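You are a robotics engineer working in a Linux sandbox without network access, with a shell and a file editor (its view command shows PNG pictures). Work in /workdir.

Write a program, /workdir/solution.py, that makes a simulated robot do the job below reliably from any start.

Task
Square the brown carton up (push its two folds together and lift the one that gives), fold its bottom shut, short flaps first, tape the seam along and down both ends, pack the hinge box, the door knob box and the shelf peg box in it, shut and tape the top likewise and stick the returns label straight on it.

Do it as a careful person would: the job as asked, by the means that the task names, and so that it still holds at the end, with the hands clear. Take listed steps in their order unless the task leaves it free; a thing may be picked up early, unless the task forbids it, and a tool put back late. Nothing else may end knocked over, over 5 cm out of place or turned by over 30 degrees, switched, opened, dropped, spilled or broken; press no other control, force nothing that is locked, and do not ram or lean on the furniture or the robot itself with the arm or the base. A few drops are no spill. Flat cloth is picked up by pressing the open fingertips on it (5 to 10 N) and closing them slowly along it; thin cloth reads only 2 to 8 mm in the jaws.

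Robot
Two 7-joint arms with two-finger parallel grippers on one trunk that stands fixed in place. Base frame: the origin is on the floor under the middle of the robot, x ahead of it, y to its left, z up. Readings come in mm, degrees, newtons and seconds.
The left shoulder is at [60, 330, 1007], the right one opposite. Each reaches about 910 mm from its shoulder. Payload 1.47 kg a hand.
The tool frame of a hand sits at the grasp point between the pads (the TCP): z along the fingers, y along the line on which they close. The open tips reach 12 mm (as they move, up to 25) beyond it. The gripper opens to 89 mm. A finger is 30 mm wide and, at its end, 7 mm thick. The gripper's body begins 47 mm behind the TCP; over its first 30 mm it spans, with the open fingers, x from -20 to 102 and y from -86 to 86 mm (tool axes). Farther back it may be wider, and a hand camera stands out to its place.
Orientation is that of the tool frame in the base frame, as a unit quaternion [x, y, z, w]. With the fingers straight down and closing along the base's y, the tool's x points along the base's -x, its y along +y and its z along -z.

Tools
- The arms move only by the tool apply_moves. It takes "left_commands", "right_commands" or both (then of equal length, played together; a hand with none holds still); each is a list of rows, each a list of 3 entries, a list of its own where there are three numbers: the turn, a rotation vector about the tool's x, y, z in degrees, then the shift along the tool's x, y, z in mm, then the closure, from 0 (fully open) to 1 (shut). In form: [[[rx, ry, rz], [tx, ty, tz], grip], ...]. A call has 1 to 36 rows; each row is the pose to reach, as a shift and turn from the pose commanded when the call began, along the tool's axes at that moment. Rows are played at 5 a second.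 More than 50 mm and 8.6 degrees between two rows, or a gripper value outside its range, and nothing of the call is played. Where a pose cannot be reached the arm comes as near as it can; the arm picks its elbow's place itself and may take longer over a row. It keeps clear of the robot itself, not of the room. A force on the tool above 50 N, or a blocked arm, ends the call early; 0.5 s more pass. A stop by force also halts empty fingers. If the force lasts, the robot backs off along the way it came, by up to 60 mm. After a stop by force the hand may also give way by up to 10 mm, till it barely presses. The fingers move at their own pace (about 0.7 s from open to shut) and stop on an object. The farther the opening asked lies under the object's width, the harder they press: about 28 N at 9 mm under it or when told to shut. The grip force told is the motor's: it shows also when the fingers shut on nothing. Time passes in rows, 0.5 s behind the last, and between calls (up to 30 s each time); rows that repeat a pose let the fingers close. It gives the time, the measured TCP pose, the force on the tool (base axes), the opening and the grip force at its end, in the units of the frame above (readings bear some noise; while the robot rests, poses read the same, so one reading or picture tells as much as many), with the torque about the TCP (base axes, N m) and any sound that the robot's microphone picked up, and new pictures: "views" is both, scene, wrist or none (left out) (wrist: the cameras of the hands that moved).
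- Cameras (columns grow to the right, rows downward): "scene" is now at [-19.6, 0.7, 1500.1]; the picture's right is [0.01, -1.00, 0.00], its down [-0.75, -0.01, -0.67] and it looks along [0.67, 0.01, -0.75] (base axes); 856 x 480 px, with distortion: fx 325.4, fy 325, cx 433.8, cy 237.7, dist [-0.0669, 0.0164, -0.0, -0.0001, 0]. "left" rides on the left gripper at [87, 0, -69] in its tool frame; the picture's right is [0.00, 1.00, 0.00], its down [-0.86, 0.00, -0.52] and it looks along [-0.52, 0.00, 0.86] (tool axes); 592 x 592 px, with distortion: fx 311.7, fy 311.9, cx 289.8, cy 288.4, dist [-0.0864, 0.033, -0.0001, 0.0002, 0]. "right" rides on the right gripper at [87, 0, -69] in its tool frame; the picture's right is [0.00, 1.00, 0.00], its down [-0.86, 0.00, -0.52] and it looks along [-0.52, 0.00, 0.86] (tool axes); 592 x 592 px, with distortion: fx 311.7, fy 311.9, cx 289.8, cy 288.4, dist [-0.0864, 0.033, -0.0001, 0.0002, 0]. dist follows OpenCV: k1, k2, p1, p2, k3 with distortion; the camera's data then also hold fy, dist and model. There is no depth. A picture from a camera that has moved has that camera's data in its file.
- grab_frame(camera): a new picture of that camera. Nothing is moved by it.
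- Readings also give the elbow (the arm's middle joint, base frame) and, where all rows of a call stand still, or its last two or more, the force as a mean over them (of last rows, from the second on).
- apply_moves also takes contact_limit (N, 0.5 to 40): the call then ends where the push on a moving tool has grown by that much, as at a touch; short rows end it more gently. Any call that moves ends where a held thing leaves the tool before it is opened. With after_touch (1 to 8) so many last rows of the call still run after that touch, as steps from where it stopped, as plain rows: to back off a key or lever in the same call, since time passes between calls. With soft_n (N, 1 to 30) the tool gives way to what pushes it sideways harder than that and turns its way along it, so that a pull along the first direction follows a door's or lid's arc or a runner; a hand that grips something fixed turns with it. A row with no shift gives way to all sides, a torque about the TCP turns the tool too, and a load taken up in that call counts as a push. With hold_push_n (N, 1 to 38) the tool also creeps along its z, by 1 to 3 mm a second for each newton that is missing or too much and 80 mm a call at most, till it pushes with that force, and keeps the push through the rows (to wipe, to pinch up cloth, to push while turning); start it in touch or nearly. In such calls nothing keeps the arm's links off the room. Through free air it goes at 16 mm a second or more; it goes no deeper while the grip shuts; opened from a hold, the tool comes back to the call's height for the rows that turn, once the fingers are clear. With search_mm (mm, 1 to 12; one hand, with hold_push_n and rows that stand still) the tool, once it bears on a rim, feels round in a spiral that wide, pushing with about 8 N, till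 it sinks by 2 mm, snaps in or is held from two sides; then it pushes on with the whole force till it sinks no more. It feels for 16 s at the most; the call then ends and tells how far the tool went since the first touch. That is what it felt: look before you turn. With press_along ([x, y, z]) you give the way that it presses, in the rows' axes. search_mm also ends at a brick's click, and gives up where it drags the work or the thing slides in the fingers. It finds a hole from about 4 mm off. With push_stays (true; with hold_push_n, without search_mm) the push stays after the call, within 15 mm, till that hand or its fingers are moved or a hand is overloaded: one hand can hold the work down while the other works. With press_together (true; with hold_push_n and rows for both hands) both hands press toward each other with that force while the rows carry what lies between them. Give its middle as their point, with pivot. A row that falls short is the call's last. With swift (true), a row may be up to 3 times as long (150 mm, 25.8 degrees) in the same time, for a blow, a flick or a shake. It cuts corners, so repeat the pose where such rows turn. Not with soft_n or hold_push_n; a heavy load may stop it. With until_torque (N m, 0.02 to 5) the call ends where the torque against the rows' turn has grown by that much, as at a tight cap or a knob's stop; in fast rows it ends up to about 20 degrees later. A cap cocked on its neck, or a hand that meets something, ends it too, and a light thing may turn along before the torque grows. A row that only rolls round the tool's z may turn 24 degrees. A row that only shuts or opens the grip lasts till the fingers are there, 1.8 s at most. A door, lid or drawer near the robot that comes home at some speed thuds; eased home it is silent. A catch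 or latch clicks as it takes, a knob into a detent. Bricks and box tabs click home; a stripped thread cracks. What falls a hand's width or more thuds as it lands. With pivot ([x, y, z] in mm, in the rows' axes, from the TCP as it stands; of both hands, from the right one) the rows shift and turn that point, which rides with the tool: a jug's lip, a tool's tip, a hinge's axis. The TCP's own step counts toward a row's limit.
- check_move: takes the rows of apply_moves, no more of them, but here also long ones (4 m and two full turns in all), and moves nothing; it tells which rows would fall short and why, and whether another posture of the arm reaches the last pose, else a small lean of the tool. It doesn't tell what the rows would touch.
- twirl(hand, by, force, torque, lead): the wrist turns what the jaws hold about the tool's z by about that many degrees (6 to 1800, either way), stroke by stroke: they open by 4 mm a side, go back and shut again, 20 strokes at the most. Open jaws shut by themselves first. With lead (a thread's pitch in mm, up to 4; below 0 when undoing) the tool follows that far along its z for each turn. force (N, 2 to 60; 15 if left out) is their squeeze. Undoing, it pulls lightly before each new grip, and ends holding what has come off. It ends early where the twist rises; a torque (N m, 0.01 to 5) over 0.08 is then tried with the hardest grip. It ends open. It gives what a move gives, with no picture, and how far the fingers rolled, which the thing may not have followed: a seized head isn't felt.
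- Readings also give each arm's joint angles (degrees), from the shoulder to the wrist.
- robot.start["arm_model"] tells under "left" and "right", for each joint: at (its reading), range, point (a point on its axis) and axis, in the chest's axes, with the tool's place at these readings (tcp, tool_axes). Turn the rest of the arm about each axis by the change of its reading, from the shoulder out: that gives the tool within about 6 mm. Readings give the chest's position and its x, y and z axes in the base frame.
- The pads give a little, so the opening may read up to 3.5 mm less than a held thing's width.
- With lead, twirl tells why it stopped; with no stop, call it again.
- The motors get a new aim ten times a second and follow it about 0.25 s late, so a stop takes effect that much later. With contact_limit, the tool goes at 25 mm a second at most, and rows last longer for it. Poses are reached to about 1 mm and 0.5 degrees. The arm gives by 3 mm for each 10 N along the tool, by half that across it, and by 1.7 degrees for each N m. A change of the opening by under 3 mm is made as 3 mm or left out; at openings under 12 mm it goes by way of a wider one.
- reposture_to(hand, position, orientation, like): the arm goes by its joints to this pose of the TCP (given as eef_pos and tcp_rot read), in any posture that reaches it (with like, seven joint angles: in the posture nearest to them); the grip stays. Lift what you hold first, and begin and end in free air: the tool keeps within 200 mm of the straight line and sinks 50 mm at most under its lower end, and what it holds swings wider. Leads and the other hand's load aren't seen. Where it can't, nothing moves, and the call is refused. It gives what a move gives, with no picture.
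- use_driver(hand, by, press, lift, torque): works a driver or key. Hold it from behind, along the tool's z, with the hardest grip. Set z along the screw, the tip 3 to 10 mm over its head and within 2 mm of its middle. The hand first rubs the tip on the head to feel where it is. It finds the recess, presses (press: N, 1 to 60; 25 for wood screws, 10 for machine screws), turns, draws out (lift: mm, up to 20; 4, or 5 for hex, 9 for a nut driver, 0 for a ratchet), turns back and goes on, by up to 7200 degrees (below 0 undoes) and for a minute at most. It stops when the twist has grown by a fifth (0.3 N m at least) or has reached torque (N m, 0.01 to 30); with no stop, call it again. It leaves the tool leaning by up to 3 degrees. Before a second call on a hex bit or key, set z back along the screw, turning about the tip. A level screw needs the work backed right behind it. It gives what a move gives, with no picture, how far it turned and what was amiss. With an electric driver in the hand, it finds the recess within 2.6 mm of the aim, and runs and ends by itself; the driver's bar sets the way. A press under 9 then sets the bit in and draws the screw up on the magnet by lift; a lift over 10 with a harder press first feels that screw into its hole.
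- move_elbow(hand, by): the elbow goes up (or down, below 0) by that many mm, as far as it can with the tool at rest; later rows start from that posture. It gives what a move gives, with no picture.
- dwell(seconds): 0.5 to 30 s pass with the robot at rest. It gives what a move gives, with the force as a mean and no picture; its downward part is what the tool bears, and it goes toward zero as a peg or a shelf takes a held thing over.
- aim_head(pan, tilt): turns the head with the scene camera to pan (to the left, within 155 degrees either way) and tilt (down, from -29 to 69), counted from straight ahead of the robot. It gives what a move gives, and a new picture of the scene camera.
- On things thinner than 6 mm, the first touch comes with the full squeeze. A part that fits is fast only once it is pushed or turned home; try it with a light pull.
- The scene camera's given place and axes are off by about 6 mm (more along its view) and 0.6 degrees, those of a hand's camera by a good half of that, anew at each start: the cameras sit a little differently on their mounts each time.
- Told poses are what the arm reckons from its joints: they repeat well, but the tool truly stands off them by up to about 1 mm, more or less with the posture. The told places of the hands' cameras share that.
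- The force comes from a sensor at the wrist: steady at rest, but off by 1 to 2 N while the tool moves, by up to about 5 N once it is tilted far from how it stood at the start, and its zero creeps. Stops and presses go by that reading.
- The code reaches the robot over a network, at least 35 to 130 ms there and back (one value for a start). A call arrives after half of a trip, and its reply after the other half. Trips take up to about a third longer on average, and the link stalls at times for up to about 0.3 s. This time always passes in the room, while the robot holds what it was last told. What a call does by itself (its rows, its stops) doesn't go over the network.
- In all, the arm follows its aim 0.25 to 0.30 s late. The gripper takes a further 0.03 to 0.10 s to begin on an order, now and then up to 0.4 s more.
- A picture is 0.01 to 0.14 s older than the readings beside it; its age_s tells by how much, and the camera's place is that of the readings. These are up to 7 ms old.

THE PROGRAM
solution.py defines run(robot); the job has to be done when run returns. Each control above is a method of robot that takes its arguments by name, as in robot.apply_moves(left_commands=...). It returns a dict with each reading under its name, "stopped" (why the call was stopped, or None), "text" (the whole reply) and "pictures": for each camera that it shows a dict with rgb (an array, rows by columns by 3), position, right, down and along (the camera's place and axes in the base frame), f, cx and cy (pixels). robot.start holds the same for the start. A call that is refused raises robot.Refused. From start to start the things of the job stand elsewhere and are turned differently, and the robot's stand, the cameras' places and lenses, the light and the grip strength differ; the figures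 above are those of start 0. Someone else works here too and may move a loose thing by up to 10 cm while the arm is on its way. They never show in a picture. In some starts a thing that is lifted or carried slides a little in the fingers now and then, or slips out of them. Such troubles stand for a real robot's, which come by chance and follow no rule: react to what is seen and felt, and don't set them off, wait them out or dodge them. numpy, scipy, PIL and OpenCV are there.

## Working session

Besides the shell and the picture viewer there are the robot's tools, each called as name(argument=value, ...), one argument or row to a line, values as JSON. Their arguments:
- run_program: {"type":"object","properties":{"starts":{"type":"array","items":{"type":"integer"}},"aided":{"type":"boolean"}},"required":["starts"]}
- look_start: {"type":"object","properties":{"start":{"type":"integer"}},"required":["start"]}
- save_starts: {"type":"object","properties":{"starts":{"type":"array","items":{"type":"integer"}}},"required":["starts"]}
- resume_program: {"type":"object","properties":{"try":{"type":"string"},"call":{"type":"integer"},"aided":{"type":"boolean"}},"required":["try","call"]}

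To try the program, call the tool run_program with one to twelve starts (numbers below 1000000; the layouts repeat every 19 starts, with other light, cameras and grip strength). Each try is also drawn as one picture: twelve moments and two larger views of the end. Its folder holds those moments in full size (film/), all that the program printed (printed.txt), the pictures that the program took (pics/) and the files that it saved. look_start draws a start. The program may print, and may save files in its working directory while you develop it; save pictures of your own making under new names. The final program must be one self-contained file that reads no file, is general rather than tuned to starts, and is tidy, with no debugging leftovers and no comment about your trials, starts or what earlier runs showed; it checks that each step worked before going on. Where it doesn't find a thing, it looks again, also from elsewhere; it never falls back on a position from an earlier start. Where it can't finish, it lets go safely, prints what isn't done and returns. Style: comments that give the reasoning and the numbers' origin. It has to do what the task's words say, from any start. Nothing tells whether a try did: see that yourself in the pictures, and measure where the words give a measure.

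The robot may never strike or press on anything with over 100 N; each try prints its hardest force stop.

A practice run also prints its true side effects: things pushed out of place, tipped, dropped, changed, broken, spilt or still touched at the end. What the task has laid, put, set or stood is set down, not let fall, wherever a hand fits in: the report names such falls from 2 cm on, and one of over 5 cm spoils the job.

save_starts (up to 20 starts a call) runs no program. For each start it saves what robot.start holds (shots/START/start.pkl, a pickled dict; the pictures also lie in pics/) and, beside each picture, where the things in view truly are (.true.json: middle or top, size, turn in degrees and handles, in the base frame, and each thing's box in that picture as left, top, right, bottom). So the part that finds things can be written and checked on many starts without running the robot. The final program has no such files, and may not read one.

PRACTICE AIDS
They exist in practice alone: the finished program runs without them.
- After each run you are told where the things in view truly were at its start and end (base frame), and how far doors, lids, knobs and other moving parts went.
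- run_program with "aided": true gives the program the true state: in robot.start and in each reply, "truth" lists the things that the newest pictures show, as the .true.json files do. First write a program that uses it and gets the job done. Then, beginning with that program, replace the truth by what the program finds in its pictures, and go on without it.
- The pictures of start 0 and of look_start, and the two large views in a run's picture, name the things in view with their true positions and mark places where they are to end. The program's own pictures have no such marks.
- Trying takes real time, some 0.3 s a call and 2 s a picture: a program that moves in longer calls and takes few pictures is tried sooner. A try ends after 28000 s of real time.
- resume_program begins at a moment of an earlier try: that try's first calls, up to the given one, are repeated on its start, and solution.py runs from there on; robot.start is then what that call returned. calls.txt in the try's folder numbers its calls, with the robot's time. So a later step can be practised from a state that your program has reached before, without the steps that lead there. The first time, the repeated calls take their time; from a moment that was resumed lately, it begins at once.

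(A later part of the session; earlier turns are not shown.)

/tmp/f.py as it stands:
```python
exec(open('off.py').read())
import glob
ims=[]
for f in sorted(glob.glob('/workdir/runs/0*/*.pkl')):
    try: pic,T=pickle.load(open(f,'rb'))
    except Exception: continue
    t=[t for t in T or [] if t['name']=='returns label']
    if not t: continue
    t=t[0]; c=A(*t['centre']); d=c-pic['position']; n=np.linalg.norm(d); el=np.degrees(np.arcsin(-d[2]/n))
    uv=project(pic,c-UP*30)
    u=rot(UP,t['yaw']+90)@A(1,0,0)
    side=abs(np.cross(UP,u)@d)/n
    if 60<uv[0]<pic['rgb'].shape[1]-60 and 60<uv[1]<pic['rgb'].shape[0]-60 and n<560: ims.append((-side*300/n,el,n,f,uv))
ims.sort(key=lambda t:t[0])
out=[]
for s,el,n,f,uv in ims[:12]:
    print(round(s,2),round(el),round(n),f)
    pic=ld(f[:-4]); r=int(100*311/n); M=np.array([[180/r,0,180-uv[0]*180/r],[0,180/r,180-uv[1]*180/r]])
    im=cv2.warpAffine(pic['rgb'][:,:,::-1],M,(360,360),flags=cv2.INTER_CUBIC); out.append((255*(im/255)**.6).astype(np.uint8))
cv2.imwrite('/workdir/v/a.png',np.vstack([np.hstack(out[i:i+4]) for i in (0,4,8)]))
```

```bash
cd /workdir; cat src/02_arm.py; cat src/04_vision.py
```

```text
# ---------------------------------------------------------------- the arms

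class Arm:
    """Foresees an arm's joints along a path, for many postures at once.

    The robot follows rows with the least joint motion, so a damped least-squares
    step per row tells beforehand whether a path would wind a joint into its limit
    or pass a singular posture, where the wrist may swing the wrong way round.
    """
    LEVER = 300     # mm that weigh as much as one radian; about a link's length

    def __init__(self, start, hand):
        model = start['arm_model'][hand]
        chest, axes = np.array(start['chest position']), np.array(start['chest axes'])
        self.side = SIDE[hand]
        self.zero = np.array(model['at'])
        self.low, self.high = np.array(model['range']).T
        self.points = chest + np.array(model['point']) @ axes
        self.axes = unit(np.array(model['axis']) @ axes)
        self.tcp = chest + np.array(model['tcp']) @ axes
        self.tool = Rotation.from_matrix((np.array(model['tool_axes']) @ axes).T).as_matrix()
        self.shoulder = self.points[0]

    def forward(self, q):
        """Tool places, tool axes, Jacobians and joint places for the postures q."""
        R, t = np.tile(np.eye(3), (len(q), 1, 1)), np.zeros((len(q), 3))
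        points, axes = [], []
        for point, axis, angle in zip(self.points, self.axes, np.radians(q - self.zero).T):
            points.append(R @ point + t)
            axes.append(R @ axis)
            R = R @ Rotation.from_rotvec(angle[:, None] * axis).as_matrix()
            t = points[-1] - R @ point
        points, axes, p = np.stack(points, 1), np.stack(axes, 1), R @ self.tcp + t
        J = np.concatenate([np.cross(axes, p[:, None] - points) / self.LEVER, axes], 2)
        return p, R @ self.tool, J.transpose(0, 2, 1), points

    def approach(self, q, pose, rounds, damping=1e-4):
        for _ in range(rounds):
            p, R, J, points = self.forward(q)
            error = np.hstack([(pose[0] - p) / self.LEVER, rotvec(pose[1] @ R.transpose(0, 2, 1))])
            JJ = J @ J.transpose(0, 2, 1)
            dq = J.transpose(0, 2, 1) @ np.linalg.solve(JJ + damping * np.eye(6), error[..., None])
            dq = np.degrees(dq[..., 0])
            dq /= np.maximum(1, np.abs(dq).max(1, keepdims=True) / 20)
            q = np.clip(q + dq, self.low, self.high)
        return q, norm(error) * self.LEVER, JJ, points

    def follow(self, q, start, way):
        """The postures at the way's end, and the worst strain met on it (0 is easy)."""
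        worst = np.zeros(len(q))
        for a, b in zip([start, *way], way):
            for pose in between(a, b, steps_between(a, b, 40, 8)):
                q, miss, JJ, points = self.approach(q, pose, 3)
                room = np.minimum(q - self.low, self.high - q).min(1)
                agility = np.sqrt(np.abs(np.linalg.eigvalsh(JJ)[:, 0]))
                elbow = points[:, 3] - self.shoulder
                strain = (np.maximum(0, miss - 1) * 2 + np.maximum(0, 15 - room) / 5
                          + np.maximum(0, 0.16 - agility) * 20
                          # the elbow belongs up and out, off the bench and the head
                          + np.maximum(0, 60 - elbow[:, 2]) / 40
                          + np.maximum(0, -90 - self.side * elbow[:, 1]) / 30)
                worst = np.maximum(worst, strain)
        return q, worst

    def postures(self, pose):
        """A spread of the postures that reach a pose, the upper arm not thrown backward."""
        spread = np.random.default_rng(0).uniform(-1, 1, (240, 7))
        seeds = vec(0, 30, 0, 90, 0, 20, 0) + spread * vec(70, 30, 70, 40, 110, 70, 170)
        q, miss, _, _ = self.approach(seeds, pose, 30, 2e-3)
        return q[miss < 1]


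# ---------------------------------------------------------------- seeing

BENCH = 720     # height of the bench top


def ramp(value, none, full):
    return np.clip((value - none) / (full - none), 0, 1)


class View:
    """One picture, its camera's geometry, and maps of the colours that matter."""

    def __init__(self, picture, mount):
        self.picture = picture
        self.mount = mount      # the camera's slip on its mount: 3 shifts, 3 turns
        self.height, self.width = picture['rgb'].shape[:2]
        self.maps = self.colour_maps()

    def camera(self, mount=None):
        mount = self.mount if mount is None else mount
        axes = np.column_stack([self.picture[name] for name in ('right', 'down', 'along')])
        slip = Rotation.from_rotvec(mount[3:], degrees=True).as_matrix()
        return self.picture['position'] + axes @ mount[:3], axes @ slip

    def pixels(self, points, mount=None):
        place, axes = self.camera(mount)
        local = (points - place) @ axes
        flat = np.clip(local[..., :2] / np.maximum(local[..., 2:], 1), -3, 3)
        pic, r2 = self.picture, (flat ** 2).sum(-1, keepdims=True)
        k1, k2, _, _, k3 = pic['dist']      # the tangential terms stay far under a pixel
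        flat = flat * (1 + r2 * (k1 + r2 * (k2 + r2 * k3)))
        return flat * (pic['f'], pic['fy']) + (pic['cx'], pic['cy'])

    def inside(self, pixels):
        return ((pixels > 3) & (pixels < (self.width - 4, self.height - 4))).all(-1)

    @staticmethod
    def sample(image, pixels):
        pixels = np.clip(pixels, -9, 9999).astype(np.float32)
        return cv2.remap(image, pixels[..., 0], pixels[..., 1], cv2.INTER_LINEAR)

    def colour_maps(self):
        """0 to 1 per pixel for each colour, with the grey bench as the white balance."""
        rgb = cv2.GaussianBlur(self.picture['rgb'].astype(np.float32), (0, 0), 0.6) + 6
        pixels = self.pixels(plan_points(BENCH, 8))
        seen = self.sample(rgb, pixels)[self.inside(pixels)]
        if len(seen) < 200:
            seen = rgb[::8, ::8].reshape(-1, 3)
        tint = np.ptp(seen, axis=1) / seen.max(1)
        dull = seen[(tint < 0.3) & (seen.mean(1) > 60) & (seen.mean(1) < 200)]
        grey = np.median(dull, axis=0) if len(dull) else vec(128, 128, 128)
        hue, sat, value = cv2.split(cv2.cvtColor(rgb / grey.astype(np.float32), cv2.COLOR_RGB2HSV))

        def near(middle, half):
            return ramp(np.abs(wrap(hue - middle)), half + 6, half)

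        return {'card': near(35, 14) * ramp(sat, 0.08, 0.45) * ramp(value, 0.25, 0.4),
                'red': near(0, 12) * ramp(sat, 0.15, 0.6),
                'green': near(125, 35) * ramp(sat, 0.1, 0.45),
                'blue': near(216, 15) * ramp(sat, 0.25, 0.6),
                'white': ramp(value, 1.05, 1.5) * ramp(sat, 0.35, 0.2),
                'grey': ramp(sat, 0.25, 0.15) * ramp(value, 0.3, 0.5),
                'dark': ramp(value, 0.6, 0.3)}

    def plan(self, colour, z):
        """A colour's map laid out on the level z, as seen from above."""
        pixels = self.pixels(plan_points(z, PLAN_CELL))
        return self.sample(self.maps[colour], pixels) * self.inside(pixels)


PLAN_CORNER, PLAN_SIZE, PLAN_CELL = vec(330, -860), vec(640, 1360), 2   # what the arms can reach


def plan_points(z, cell):
    y, x = np.meshgrid(np.arange(0, PLAN_SIZE[1], cell), np.arange(0, PLAN_SIZE[0], cell))
    return np.stack([x + PLAN_CORNER[0], y + PLAN_CORNER[1], np.full_like(x, z)], -1)


def block(x, y, z):
    """The corners of a block that spans the three ranges."""
    return vec(*[(a, b, c) for a in x for b in y for c in z])


class Thing:
    """A thing as convex parts. Its state is x, y, yaw and what else shapes it."""

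    def __init__(self, parts, colours, state, doubt):
        self.parts = parts                  # the rest of the state -> corners of each part
        self.colours = colours
        self.state = np.array(state, float)
        self.doubt = np.array(doubt, float)     # how far each number may be off
        self.match = 0.0                    # share of its outline that the pictures showed

    place = property(lambda self: vec(*self.state[:2], 0))
    yaw = property(lambda self: self.state[2])
    along = property(lambda self: heading(self.state[2]))
    across = property(lambda self: heading(self.state[2] + 90))

    def corners(self, state=None):
        x, y, yaw, *shape = self.state if state is None else state
        R = np.column_stack([heading(yaw), heading(yaw + 90), UP])
        return [part @ R.T + (x, y, 0) for part in self.parts(*shape)]

    def outline(self, view):
        """Points round its silhouette, as weights on its corners, with their outward normals."""
        place, axes = view.camera()
        parts = self.corners()
        local = (np.vstack(parts) - place) @ axes
        flat = local[:, :2] / np.maximum(local[:, 2:], 1) * view.picture['f']
        edges, first = [], 0
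        for index, part in enumerate(parts):
            ring = first + cv2.convexHull(flat[first:first + len(part)].astype(np.float32),
                                          returnPoints=False)[:, 0]
            sides = flat[np.roll(ring, -1)] - flat[ring]
            normals = sides[:, ::-1] * (1, -1) / (norm(sides)[:, None] + 1e-9)
            edges.append((index, ring, sides, normals))
            first += len(part)
        weights, outward, one = [], [], np.eye(len(flat))
        for index, ring, sides, normals in edges:
            for a, b, side, normal in zip(ring, np.roll(ring, -1), sides, normals):
                count = int(min(norm(side) / 4 + 0.5, 30))
                t = (np.arange(count)[:, None] + 0.5) / max(count, 1)
                mix = one[a] * (1 - t) + one[b] * t
                for other, others_ring, _, others_normals in edges:
                    if other != index:
                        beyond = (mix @ flat + 3 * normal)[:, None] - flat[others_ring]
                        mix = mix[((beyond * others_normals).sum(-1) > 0).any(1)]
                weights.append(mix)
                outward.append(np.tile(normal, (len(mix), 1)))
        return np.vstack(weights), np.vstack(outward)

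    def edges_in(self, view, reach):
        """Where the picture has the thing's colour end, within reach (mm) of its outline."""
        weights, normals = self.outline(view)
        points = weights @ np.vstack(self.corners())
        pixels = view.pixels(points)
        shown = view.inside(pixels)
        weights, normals, pixels = weights[shown], normals[shown], pixels[shown]
        if not len(pixels):
            return weights, normals, pixels, np.zeros(0)
        span = max(2.5, reach * view.picture['f'] / norm(points.mean(0) - view.camera()[0]))
        offsets = np.arange(-span - 2, span + 2.1, 0.5)
        rays = pixels[:, None] + offsets[:, None] * normals[:, None]
        profile = np.minimum(1, sum(view.sample(view.maps[c], rays) for c in self.colours))
        fall = profile[:, :-6] - profile[:, 6:]     # over three pixels, a blurred edge's width
        best = (fall * (1 - 0.3 * (offsets[3:-3] / span) ** 2)).argmax(1)
        rows, window = np.arange(len(best)), best[:, None] + np.arange(6)
        slope = np.maximum(profile[:, :-1] - profile[:, 1:], 0)[rows[:, None], window] ** 2 + 1e-9
        offset = (slope * (offsets[window] + 0.25)).sum(1) / slope.sum(1)
        return weights, normals, pixels + offset[:, None] * normals, ramp(fall[rows, best], 0.15, 0.5)


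def fit(things, views, reach=16, mounts=()):
    """Moves the things' outlines onto the pictures' edges, ignoring what hides them.

    The given camera mounts, pairs of (slip, doubt), are fitted along with them.
    """
    unknowns = [(thing.state, thing.doubt) for thing in things] + list(mounts)
    before = np.concatenate([values for values, _ in unknowns])
    doubt = np.concatenate([doubt for _, doubt in unknowns])
    cuts = np.cumsum([len(values) for values, _ in unknowns])[:-1]

    def put(numbers):
        for (values, _), new in zip(unknowns, np.split(numbers, cuts)):
            values[:] = new

    def gaps(numbers):
        put(numbers)
        corners = {thing: np.vstack(thing.corners()) for thing in things}
        return np.concatenate([((view.pixels(weights @ corners[thing]) - seen) * normals).sum(1)
                               for thing, view, weights, normals, seen, _ in found])

    now = before.copy()
    for span in np.geomspace(reach, 3, 6):
        found = [(thing, view, *thing.edges_in(view, span)) for thing in things for view in views]
        sharp = np.concatenate([entry[-1] for entry in found])
        gap = gaps(now)
        J = np.column_stack([gaps(now + step) - gap for step in np.diag(doubt / 100)]) * 100
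        change = np.zeros(len(now))
        for tolerance in np.geomspace(span / 2, max(span / 8, 0.6), 4):
            # neighbouring samples share their errors, so each counts for a third
            trust = sharp / (1 + ((gap + J @ change) / tolerance) ** 2) ** 2 / 3
            change = np.linalg.solve(J.T @ (J * trust[:, None]) + np.eye(len(now)),
                                     (before - now) / doubt - J.T @ (trust * gap))
        now += change * doubt
        put(now)
    agrees = sharp * (np.abs(gaps(now)) < 1.5)
    owner = np.concatenate([np.full(len(entry[-1]), things.index(entry[0])) for entry in found])
    for index, thing in enumerate(things):
        thing.match = agrees[owner == index].sum() / max(20, (owner == index).sum())


# ---------------------------------------------------------------- the things

FLAT_LENGTH, FLAT_WIDTH = 370, 251
BOXES = {'hinge box': ('blue', 100, 52, 36), 'door knob box': ('green', 70, 45, 38),
         'shelf peg box': ('red', 65, 42, 30)}
LABEL_LENGTH, LABEL_WIDTH, FEEDER_TOP = 114, 76, BENCH + 75
HANDLE_HEIGHT = BENCH + 29


def flat_carton(x, y, yaw):
    """Yaw runs from the fold beside the upper short wall to the other fold."""
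    half = FLAT_LENGTH / 2
    slab = block((-half, half), (-FLAT_WIDTH / 2, FLAT_WIDTH / 2), (BENCH + 1, BENCH + 10))
    return Thing(lambda: [slab], ['card'], (x, y, yaw), (20, 20, 8))


def small_box(name, x, y, yaw):
    colour, length, width, height = BOXES[name]
    body = block((-length / 2, length / 2), (-width / 2, width / 2), (BENCH, BENCH + height))
    return Thing(lambda: [body], [colour, 'white'], (x, y, yaw), (15, 15, 20))


def label_on_feeder(x, y, yaw):
    sheet = block((-LABEL_LENGTH / 2, LABEL_LENGTH / 2), (-LABEL_WIDTH / 2, LABEL_WIDTH / 2),
                  (FEEDER_TOP,))
    return Thing(lambda: [sheet], ['white'], (x, y, yaw), (15, 15, 10))


def tape_gun(x, y, yaw):
    """Its red parts: the handle, whose middle is its place, and the roll's hub."""
    handle = block((-56, 72), (-11, 11), (HANDLE_HEIGHT - 16, HANDLE_HEIGHT + 16))
    hub = vec(*[vec(130, 26, HANDLE_HEIGHT + 26) + 36 * heading(a) for a in range(0, 360, 15)])
    return Thing(lambda: [handle, hub], ['red'], (x, y, yaw), (15, 15, 8))
```

```bash
cd /workdir/dev; cat lib0.py kin.py gun0.py flip0.py; cat mk.sh L M
```

```text
import numpy as np, cv2, pickle, json, time
from scipy.spatial.transform import Rotation as Rot
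np.set_printoptions(precision=1, suppress=True, linewidth=200)
A = lambda *v: np.array(v, float)
def unit(v):
    v = np.asarray(v, float); return v / np.linalg.norm(v)
def rot(axis, deg): return Rot.from_rotvec(unit(axis) * np.radians(deg)).as_matrix()
def frame(z, x):
    """tool orientation with fingers along z and camera side towards x"""
    z = unit(z); x = np.asarray(x, float); x = unit(x - z * (x @ z))
    return np.column_stack([x, np.cross(z, x), z])
UP = A(0, 0, 1)
DOWN = frame(-UP, A(-1, 0, 0))
def angle(Ra, Rb): return np.degrees(Rot.from_matrix(Ra.T @ Rb).magnitude())
class Bot:
    def __init__(s, robot):
        s.r = robot; s.last = robot.start
        s.cmd = {h: s.pose(h) for h in ('left', 'right')}
        s.grip = {h: (0.0 if s.last[h + '_width'] > 85 else 1.0) for h in ('left', 'right')}
        s.n = 0
    def pose(s, h): return np.array(s.last[h + '_eef_pos'], float), Rot.from_quat(s.last[h + '_tcp_rot']).as_matrix()
    def force(s, h): return np.array(s.last[h + '_ft_force'], float)
    def moment(s, h): return np.array(s.last[h + '_moment'], float)
    def width(s, h): return s.last[h + '_width']
    def rows(s, h, poses):
        p0, R0 = s.cmd[h]
        return [[np.degrees(Rot.from_matrix(R0.T @ R).as_rotvec()).round(3).tolist(), (R0.T @ (p - p0)).round(2).tolist(), float(g)] for p, R, g in poses]
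    def play(s, paths, views=None, **kw):
        n = max(len(v) for v in paths.values())
        paths = {h: list(v) + [v[-1]] * (n - len(v)) for h, v in paths.items()}
        for k in range(0, n, 36):
            args = {h + '_commands': s.rows(h, v[k:k + 36]) for h, v in paths.items()}
            if views and k + 36 >= n: args['views'] = views
            s.last = s.r.apply_moves(**args, **kw)
            for h, v in paths.items():
                p, R, g = v[k:k + 36][-1]
                s.grip[h] = g
                pm, Rm = s.pose(h)
                s.cmd[h] = (p, R)
                if not s.last['stopped'] and 'hold_push_n' not in kw and 'soft_n' not in kw and (np.linalg.norm(pm - p) > 12 + 1.3 * np.linalg.norm(s.force(h)) or angle(R, Rm) > 10):
                    print('SHORT', h, pm - p, angle(R, Rm), s.q(h), s.last['text'][:300]); raise SystemExit
                if s.last['stopped'] or np.linalg.norm(pm - p) > 12 + 1.3 * np.linalg.norm(s.force(h)) or angle(R, Rm) > 8 or 'hold_push_n' in kw or 'soft_n' in kw: s.cmd[h] = (pm, Rm)
            if s.last['stopped']:
                print('STOP', s.last['stopped'][:90])
                if 'contact_limit' not in kw: raise SystemExit
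                break
        return s.last
    def line(s, a, b, step=45, turn=8, n=1):
        n = max(n, int(np.ceil(max(np.linalg.norm(b[0] - a[0]) / step, angle(a[1], b[1]) / turn))))
        rv = Rot.from_matrix(a[1].T @ b[1]).as_rotvec()
        return [(a[0] + (b[0] - a[0]) * t, a[1] @ Rot.from_rotvec(rv * t).as_matrix(), b[2]) for t in np.arange(1, n + 1) / n]
    def path(s, h, *way, step=45, turn=8):
        cur = (*s.cmd[h], s.grip[h]); out = []
        for w in way:
            w = tuple(w) + (None,) * (3 - len(w))
            w = tuple(c if v is None else v for c, v in zip(cur, w))
            w = (np.asarray(w[0], float), w[1], w[2])
            out += s.line(cur, w, step, turn); cur = w
        return out
    def go(s, h, p=None, R=None, g=None, step=45, turn=8, **kw):
        return s.play({h: s.path(h, (p, R, g), step=step, turn=turn)}, **kw)
    def go2(s, l, r, step=45, turn=8, **kw):
        P = {'left': s.path('left', l, step=step, turn=turn), 'right': s.path('right', r, step=step, turn=turn)}
        n = max(len(v) for v in P.values())
        return s.play({h: s.line((*s.cmd[h], 0), v[-1], n=n) for h, v in P.items()}, **kw)
    def snap(s, cam, name=None):
        rep = s.r.grab_frame(camera=cam)
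        pic = rep['pictures'][cam]
        s.n += 1
        name = name or f'{s.n:03d}_{cam}'
        cv2.imwrite(name + '.png', pic['rgb'][:, :, ::-1])
        pickle.dump((pic, rep.get('truth')), open(name + '.pkl', 'wb'))
        s.truth = rep.get('truth')
        return pic
    def say(s, tag, hands=('left', 'right')):
        print(tag, f"t={s.last['time_s']}", *[f"| {h[0]} p={s.pose(h)[0]} e={s.pose(h)[0]-s.cmd[h][0]} F={s.force(h)}" + (f" w={s.width(h)}" if 0.3 < s.width(h) < 88 else '') for h in hands])
def look_pose(target, direction, dist, xside):
    """tool pose whose camera looks along direction at target from dist"""
    d = unit(direction)
    Rc = frame(d, xside)           # z along view, x towards picture top
    a = np.arcsin(0.52)
    R = Rc @ rot([0, 1, 0], np.degrees(a))
    cam = np.asarray(target, float) - d * dist
    return cam - R @ A(87, 0, -69), R

# ---- arm model
JP = np.array([[0, 0, 0], [0, 0, 0], [0, 0, 293], [52.5, 0, 293], [-25, 0, 635.5], [-25, 0, 635.5], [-101, 0, 732.5]], float)
JT = A(-101, 0, 882.3)
QLO = A(-175, -116, -175, -3, -175, -95, -175); QHI = A(175, 118, 175, 181, 175, 178, 175)
SIDE = {'left': 1, 'right': -1}
def _r(ax, a):
    c, s = np.cos(a), np.sin(a)
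    return np.array([[c, -s, 0], [s, c, 0], [0, 0, 1.]]) if ax == 2 else np.array([[c, 0, s], [0, 1, 0], [-s, 0, c]])
def fk(h, q):
    sg = SIDE[h]; R = np.eye(3); t = A(60, 330 * sg, 1007); P = []; W = []
    for i in range(7):
        P.append(R @ JP[i] + t)
        if i % 2: W.append(R[:, 1].copy()); Ri = _r(1, np.radians(q[i]))
        else: W.append(-sg * R[:, 2]); Ri = _r(2, -sg * np.radians(q[i]))
        t = R @ (JP[i] - Ri @ JP[i]) + t; R = R @ Ri
    return R @ JT + t, R * A(-1, -1, 1), np.array(P), np.array(W)
def ik(h, p, R, q0, qref=None, it=60):
    q = np.array(q0, float)
    for k in range(it):
        pc, Rc, P, W = fk(h, q)
        e = np.r_[(p - pc) / 300, Rot.from_matrix(R @ Rc.T).as_rotvec()]
        J = np.vstack([np.cross(W, pc - P).T / 300, W.T])
        Ji = J.T @ np.linalg.inv(J @ J.T + 1e-3 * np.eye(6))
        dq = np.degrees(Ji @ e)
        if qref is not None and k < it - 15:
            dq += (np.eye(7) - Ji @ J) @ (qref - q) * 0.2
        elif np.abs(e).max() < 2e-4: break
        m = np.abs(dq).max()
        q = np.clip(q + dq * min(1, 20 / max(m, 1e-9)), QLO + 2, QHI - 2)
    pc, Rc, P, W = fk(h, q)
    return q, np.linalg.norm(p - pc) + 5 * angle(R, Rc)
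def natural(h, p, R, swing=20):
    """elbow-up posture, the elbow swung outward by about swing degrees"""
    sg = SIDE[h]; w = p - 247 * R[:, 2] - A(60, 330 * sg, 1007)
    az = -sg * np.degrees(np.arctan2(w[1], w[0]))
    best = None
    for q5, q6 in ((0, 60), (60, 50), (-60, 50), (0, -20)):
        for q7 in (-120, 0, 120):
            ref = A(az - swing, 20, swing, 90, 0, 50, 0)
            q, e = ik(h, p, R, A(az - swing, 20, swing, 90, q5, q6, q7), None, 40)
            c = e * 50 + np.abs((q - ref) * A(1, .3, 1, 0, .4, .2, .2)).sum() + 3 * np.maximum(0, np.abs(q[[4, 6]]) - 140).sum()
            if best is None or c < best[0]: best = (c, q, e)
    return best[1], best[2]
def _repost(s, h, p, R, like=None):
    if like is None:
        like, e = natural(h, p, R)
        if e > 2: print('IK residual', h, e)
    try:
        s.last = s.r.reposture_to(hand=h, position=[float(v) for v in p], orientation=Rot.from_matrix(R).as_quat().tolist(), like=[float(v) for v in like])
    except s.r.Refused as e:
        print('REFUSED', e); raise
    s.cmd[h] = (np.array(p, float), R) if not s.last['stopped'] else s.pose(h)
    if s.last['stopped']: print('STOPPED', s.last['stopped'])
    return True
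Bot.repost = _repost
Bot.q = lambda s, h: np.array(s.last[h + '_joint angles'])
def project(pic, X):
    X = np.asarray(X, float); d = X - pic['position']
    z = d @ pic['along']; x = d @ pic['right'] / z; y = d @ pic['down'] / z
    k1, k2, p1, p2, k3 = pic['dist']; r2 = x * x + y * y; k = 1 + r2 * (k1 + r2 * (k2 + r2 * k3))
    return np.stack([pic['f'] * (x * k + 2 * p1 * x * y + p2 * (r2 + 2 * x * x)) + pic['cx'], pic['fy'] * (y * k + p1 * (r2 + 2 * y * y) + 2 * p2 * x * y) + pic['cy']], -1)
def rays(pic, uv):
    K = np.array([[pic['f'], 0, pic['cx']], [0, pic['fy'], pic['cy']], [0, 0, 1]])
    n = cv2.undistortPoints(np.asarray(uv, float).reshape(-1, 1, 2), K, np.asarray(pic['dist'])).reshape(-1, 2)
    return n[:, :1] * pic['right'] + n[:, 1:] * pic['down'] + pic['along']
def on_plane(pic, uv, z):
    d = rays(pic, uv); return pic['position'] + d * ((z - pic['position'][2]) / d[:, 2])[:, None]
def show(b, tag='', cam='scene', name=None):
    b.snap(cam, name)
    T = {t['name']: t for t in b.truth or []}
    out = []
    if 'brown carton' in T: t = T['brown carton']; out.append(f"C {t['centre']} y{t['yaw']} t{t['tilt']}")
    th = [T[f'brown carton {w} wall']['now'] if w != 'back' else 180 - T['brown carton back wall']['now'] for w in ('left', 'right', 'back') if f'brown carton {w} wall' in T]
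    if th: out.append(f'th={th[0]:.1f}')
    for e in ('bottom', 'top'):
        out.append(e[0] + ':' + ' '.join(f"{w[0].upper()}{T[f'brown carton {w} {e} flap']['now']:.0f}" for w in ('left', 'right', 'front', 'back') if f'brown carton {w} {e} flap' in T))
    if 'red tape gun' in T: t = T['red tape gun']; out.append(f"gun {t['centre']} y{t['yaw']} t{t['tilt']}")
    print('   ', tag, f'[{b.n}]', '; '.join(out).replace('.0', ''))
FW = frame(-UP, A(1, 0, 0))
def tip(p, R, L=25.5): return np.asarray(p, float) - L * R[:, 2]
def lean(deg_y, x=A(1, 0, 0)):
    t = np.radians(deg_y); return frame(A(0, np.sin(t), -np.cos(t)), x)
import sys
sys.stdout = open('log.txt', 'w', buffering=1)
def G(w): return 1 - w / 88.8
def arc(p, R, centre, axis, deg, shift=A(0, 0, 0), n=None, g=1):
    n = n or int(abs(deg) / 5) + 1
    return [(centre + rot(axis, deg * t) @ (p - centre) + shift * t, rot(axis, deg * t) @ R, g) for t in np.arange(1, n + 1) / n]
def carton(b):
    T = {t['name']: t for t in b.truth}
    t = T['brown carton inside']; return A(*t['top']), t['yaw']
def flap_pose(hinge, out, phi, r, lam):
    """shut fingers, camera outward, on the outer face of a flap folded by phi"""
    t, l = np.radians(phi), np.radians(lam)
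    along = UP * np.cos(t) - out * np.sin(t); nrm = out * np.cos(t) + UP * np.sin(t)
    R = frame(-UP * np.cos(l) - out * np.sin(l), out)
    return tip(hinge + r * along + nrm * (2 + 13 * abs(nrm @ R[:, 0])), R), R, 1
def extra(b):
    return ' / '.join(t for t in b.last['text'].split('\n') if not t.startswith(('time_s', 'left', 'right', 'chest', 'head', 'truth')))[:200]
ROLLER = A(235, -34, 0)     # in the gun's frame, from the handle's middle
def gun_R(d, beta):
    """gun frame for travel along d with the handle leaning beta degrees from upright towards d"""
    t = np.radians(beta); u = -(UP * np.cos(t) + d * np.sin(t)); w = np.cross(UP, d)
    return np.column_stack([u, np.cross(w, u), w])
def grip_in_gun(alpha, along):
    t = np.radians(alpha)
    return A(along, 0, 2), frame(A(np.sin(t), 0, -np.cos(t)), A(1, 0, 0))
def tool_for(roller, G, gp, gR): return roller + G @ (gp - ROLLER), G @ gR
def gt(b): 
    print('      ', [(t['centre'], t['yaw'], t['tilt'], t['handles']) for t in b.truth if 'gun' in t['name']])
def side_grip(mid, n, u, a, half):
    """open fingertips on the wall whose inward normal is n; the hand raised by a towards u"""
    t = np.radians(a); z = n * np.cos(t) - u * np.sin(t); x = n * np.sin(t) + u * np.cos(t)
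    R = frame(z, x)
    return mid - n * half + 13 * np.sign(a) * (u - x) - 13 * z, R, 0
def flip_path(h, mid, l, sense, half=76, lift=100):
    n = -SIDE[h] * l; out = []
    for k in range(1, 5): out.append(side_grip(mid + UP * lift * k / 4, n, UP, 45, half))
    top = mid + UP * lift
    for a in np.linspace(45, 0, 9)[1:]: out.append(side_grip(top, n, UP, a, half))
    for th in np.linspace(0, 180, 31)[1:]: out.append(side_grip(top, n, rot(l, sense * th) @ UP, 0, half))
    for a in np.linspace(0, -65, 12)[1:]: out.append(side_grip(top, n, -UP, a, half))
    return out
#!/bin/bash
cd /workdir/dev; cat "$@" > ../solution.py
#!/bin/bash
cd /workdir; d=$(ls -dt runs/* | head -1); echo $d; cat $d/log.txt | cut -c1-${1:-220}
#!/bin/bash
# M cols scale crop [pattern]
cd /workdir; cd $(ls -dt runs/* | head -1); python3 ../../dev/mont.py a $1 $2 $(ls ${4:-0*_scene.png} | sed "s/\$/${3:+@$3}/")
```

```bash
cd /workdir/dev; for f in e5 e6 e8 e13; do echo "#### $f"; cat $f.py; done
```

```text
#### e5
def run(robot):
    b = Bot(robot)
    XL = A(-1, 0, 0)
    b.go2((A(500, 50, 1000), None, 1), (A(550, -400, 1000), None, 1))
    RR = lean(8); RL = lean(-7, XL)
    b.repost('right', A(600, -450, 950), RR)
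    b.go2((tip(A(629, -30, 800), RL), RL), (tip(A(629, -430, 800), RR),)); print(b.q('left'), b.q('right'))
    b.go2((tip(A(629, -30, 730), RL),), (tip(A(629, -430, 730), RR),), step=15)
    for h in SIDE:
        b.go(h, b.cmd[h][0] - A(0, 0, 15), step=1.5, contact_limit=2)
        b.go(h, b.cmd[h][0] + A(0, 0, 0.5 if h == 'left' else 8.5))
    b.go('left', b.cmd['left'][0] + A(0, -7, 0), step=3)
    b.go('right', b.cmd['right'][0] + A(0, 30, 0), step=3, contact_limit=3); b.say('right in')
    tl = b.pose('left')[0] + 25.5 * RL[:, 2]; tr = b.pose('right')[0] + 25.5 * RR[:, 2]
    for th, d, ll, rl, dn in ((2, 8, 7, 8, 0), (3.2, 12, 7, 8, 0), (3.5, 22, 7, 8, 0), (8, 20, 7, 8, 0), (13, 13, 7, 8, 0), (20, 9, 7, 8, 0), (30, 7, 7, 10, 1), (40, 5, 10, 15, 3), (50, 3, 18, 20, 5), (60, 2, 28, 25, 8), (75, 1, 38, 30, 10), (88, 0, 45, 35, 12), (96, 0, 48, 35, 12)):
        t = np.radians(th)
        RL, RR = lean(-ll, XL), lean(rl)
        b.go2((tip(tl + A(0, -d, 7 * np.sin(np.radians(ll)) - .8), RL), RL), (tip(tr + A(0, d + 150 * (1 - np.cos(t)), 150 * np.sin(t) - 5.2) - dn * A(0, -np.cos(t), np.sin(t)), RR), RR), step=3, turn=3)
        if th in (8, 50, 96): b.say(f'th {th}'); show(b)
    b.go('right', b.cmd['right'][0] + A(0, -90, -25), step=8); b.say('rel'); show(b)
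    b.go('right', b.cmd['right'][0] + A(0, -60, 0), step=8); b.say('rel'); show(b)
    b.go2((b.cmd['left'][0] + A(0, 40, 200),), (b.cmd['right'][0] + A(0, -20, 100),))
    robot.dwell(seconds=10); show(b)
#### e6
def run(robot):
    b = Bot(robot)
    R = frame(A(1, -.8, 0), A(-1, -1, 0)); p = A(508, -190, 821); T = rot([0, 1, 0], 28)
    print(natural('left', p, R))
    b.go2((A(480, -60, 1000),), (A(500, -450, 1000), FW))
    b.go('left', p - 60 * R[:, 2] + A(0, 0, 120), T @ R); print(b.q('left'))
    b.go('left', p - 60 * T @ R[:, 2], g=G(36)); b.snap('left'); b.go('left', p, step=15); b.say('at', ['left']); print(b.q('left'))
    b.go('left', p + A(0, 0, 20), g=1, step=5); b.go('left'); b.say('pinch', ['left']); show(b)
    way = []
    for a in range(10, 91, 5):
        Q = rot([0, 1, 0], a)
        z = 720 - (Q @ A(244, 0, -99))[2] + 12 * np.sin(np.radians(a)) ** .5
        way.append((A(510 + 140 * a / 90, -190, z), rot([0, 1, 0], max(a, 28)) @ R, 1))
    b.play({'left': way[:9]}); show(b); print(b.q('left'))
    b.play({'left': way[9:]}); show(b); print(b.q('left'))
    b.go('left', A(650, -190, 964), step=4); b.say('down', ['left']); show(b)
    RR = frame(A(0, 1, -1), A(0, 1, 1)); pr = A(650 - 104, -222, 964)
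    b.go('right', pr + A(0, -60, 80), RR, G(40)); b.snap('right'); b.go('right', pr + A(0, -20, 40)); b.go('right', pr, step=15); print(b.q('right'))
    b.go('right', g=1); b.go('right'); b.say('pinch'); show(b)
    pl = b.cmd['left'][0]
    def shear(th):
        t, t0 = np.radians(th), np.radians(42)
        d = 150 * A(np.sin(t) - np.sin(t0), np.cos(t0) - np.cos(t), 0)
        return (pl + d * A(.3, .5, 0), b.cmd['left'][1], 1), (pr - d * A(.7, .5, 0), RR, 1)
    cur = 42
    for th in (60, 90, 110, 125, 140, 115, 90):
        w = [shear(t) for t in np.linspace(cur, th, 7)[1:]]; cur = th
        b.play({'left': [x[0] for x in w], 'right': [x[1] for x in w]}); b.say(f'th {th}'); show(b)
    b.go('right', g=G(40)); b.go('right'); b.go('right', pr + A(0, -150, 100)); show(b)
#### e8
def run(robot):
    b = Bot(robot); show(b)
    c, yaw = carton(b); print(c, yaw)
    out = {'left': A(0, 1, 0), 'right': A(0, -1, 0)}
    hinge = {h: A(c[0], c[1], 894) + out[h] * 112 for h in out}
    at = lambda h, a: flap_pose(hinge[h], out[h], a, 56, np.interp(a, [115, 160], [20, 8]))
    b.go2(*[(at(h, 70)[0] + A(0, 0, 50), at(h, 70)[1]) for h in out])
    b.go2(*[at(h, 70) for h in out], step=20)
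    for a0, a1 in ((70, 110), (110, 140), (140, 150), (150, 158), (158, 120), (120, 80), (80, 120), (120, 160), (160, 168), (168, 120), (120, 80)):
        b.play({h: [at(h, a) for a in np.linspace(a0, a1, 6)[1:]] for h in out}); b.say(f'phi {a1}')
        if a1 in (150, 158, 80, 168): show(b)
    b.go2(*[(b.cmd[h][0] + A(0, 0, 160) + 40 * out[h],) for h in out]); show(b)
#### e13
def hold_pose(hinge, out, e, phi, r, w, lam):
    """open fingers across the seam; the outer finger on the flap"""
    t = np.radians(phi)
    along = UP * np.cos(t) - out * np.sin(t); nrm = out * np.cos(t) + UP * np.sin(t)
    R = frame(-UP * np.cos(np.radians(lam)) + e * np.sin(np.radians(lam)), -e)
    return tip(hinge + r * along + 2 * nrm - out * (w / 2) + UP * 15 * np.sin(np.radians(lam)), R), R, G(w)
def run(robot):
    b = Bot(robot)
    c = A(588, -199, 0)
    R = frame(A(0, -.8, -1), A(0, -1, 0))
    b.go('right', A(500, -480, 1080), FW, 1); b.repost('left', A(665, -95, 1050), R); b.go('left', g=G(40)); print(b.q('left'))
    b.go('left', A(665, -135, 968), step=20); b.go('left', g=1); b.go('left'); b.say('pinch')
    goal = A(590, -130, 0)
    b.play({'left': arc(*b.cmd['left'], c, UP, 50, goal - c)}); show(b)
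    b.go('left', g=G(34)); b.go('left', b.cmd['left'][0] + A(0, 0, 100)); show(b)
    c, yaw = carton(b); print(c, yaw); c[2] = 897
    e = rot(UP, yaw) @ A(1, 0, 0); e *= np.sign(e[0]); l = np.cross(UP, e)
    L = lambda a: hold_pose(c - 75 * e + 77 * l, l, e, a, 57, 34, 15)
    Rr = lambda a: flap_pose(c - 5 * e - 77 * l, -l, a, 52, 35)
    print(natural('left', *L(0)[:2]))
    b.repost('left', L(-8)[0] + A(0, 0, 100), L(-8)[1])
    b.repost('right', Rr(-20)[0] + A(0, -40, 100), Rr(-20)[1]); print(b.q('left'), b.q('right'))
    b.go2(L(-8), Rr(-12), step=15); show(b)
    cur = (-8, -12)
    for nxt in ((0, 0), (15, 15), (40, 45), (45, 90), (70, 94), (90, 94), (97, 94)):
        s = np.linspace(cur, nxt, 7)[1:]; cur = nxt
        b.play({'left': [L(a) for a in s[:, 0]], 'right': [Rr(a) for a in s[:, 1]]}); b.say(f'{nxt}'); show(b)
    b.go('right', b.cmd['right'][0] - 60 * l + A(0, 0, 100)); b.go('left', b.cmd['left'][0] - A(0, 0, 4)); b.say('held'); show(b)
    b.repost('right', A(560, -480, 1050), FW)
    Gm = rot(UP, 10); H = A(573, -589, 749)
    gp, gR = grip_in_gun(47, 35)
    p, R = H + Gm @ gp, Gm @ gR
    b.go('right', p + A(0, 0, 150), R); print(b.q('right'))
    b.go('right', p + A(0, 0, 20), g=.4); b.go('right', p - A(0, 0, 6), step=2, contact_limit=2); b.say('at', ['right'])
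    b.go('right', g=1); b.go('right'); b.say('grip', ['right'])
    gp = Gm.T @ (b.pose('right')[0] - H); print(gp)
    b.go('right', p + A(0, 0, 50), step=8); b.go('right', p + A(0, 0, 280), step=25)
    c[2] = 899
    p2, R2 = tool_for(c + 200 * e + UP * 70, gun_R(-e, 30), gp, gR)
    b.go('right', p2, R2, step=20, turn=5); b.say('up'); print(b.q('right')); show(b); gt(b); b.snap('right'); b.snap('left')
```

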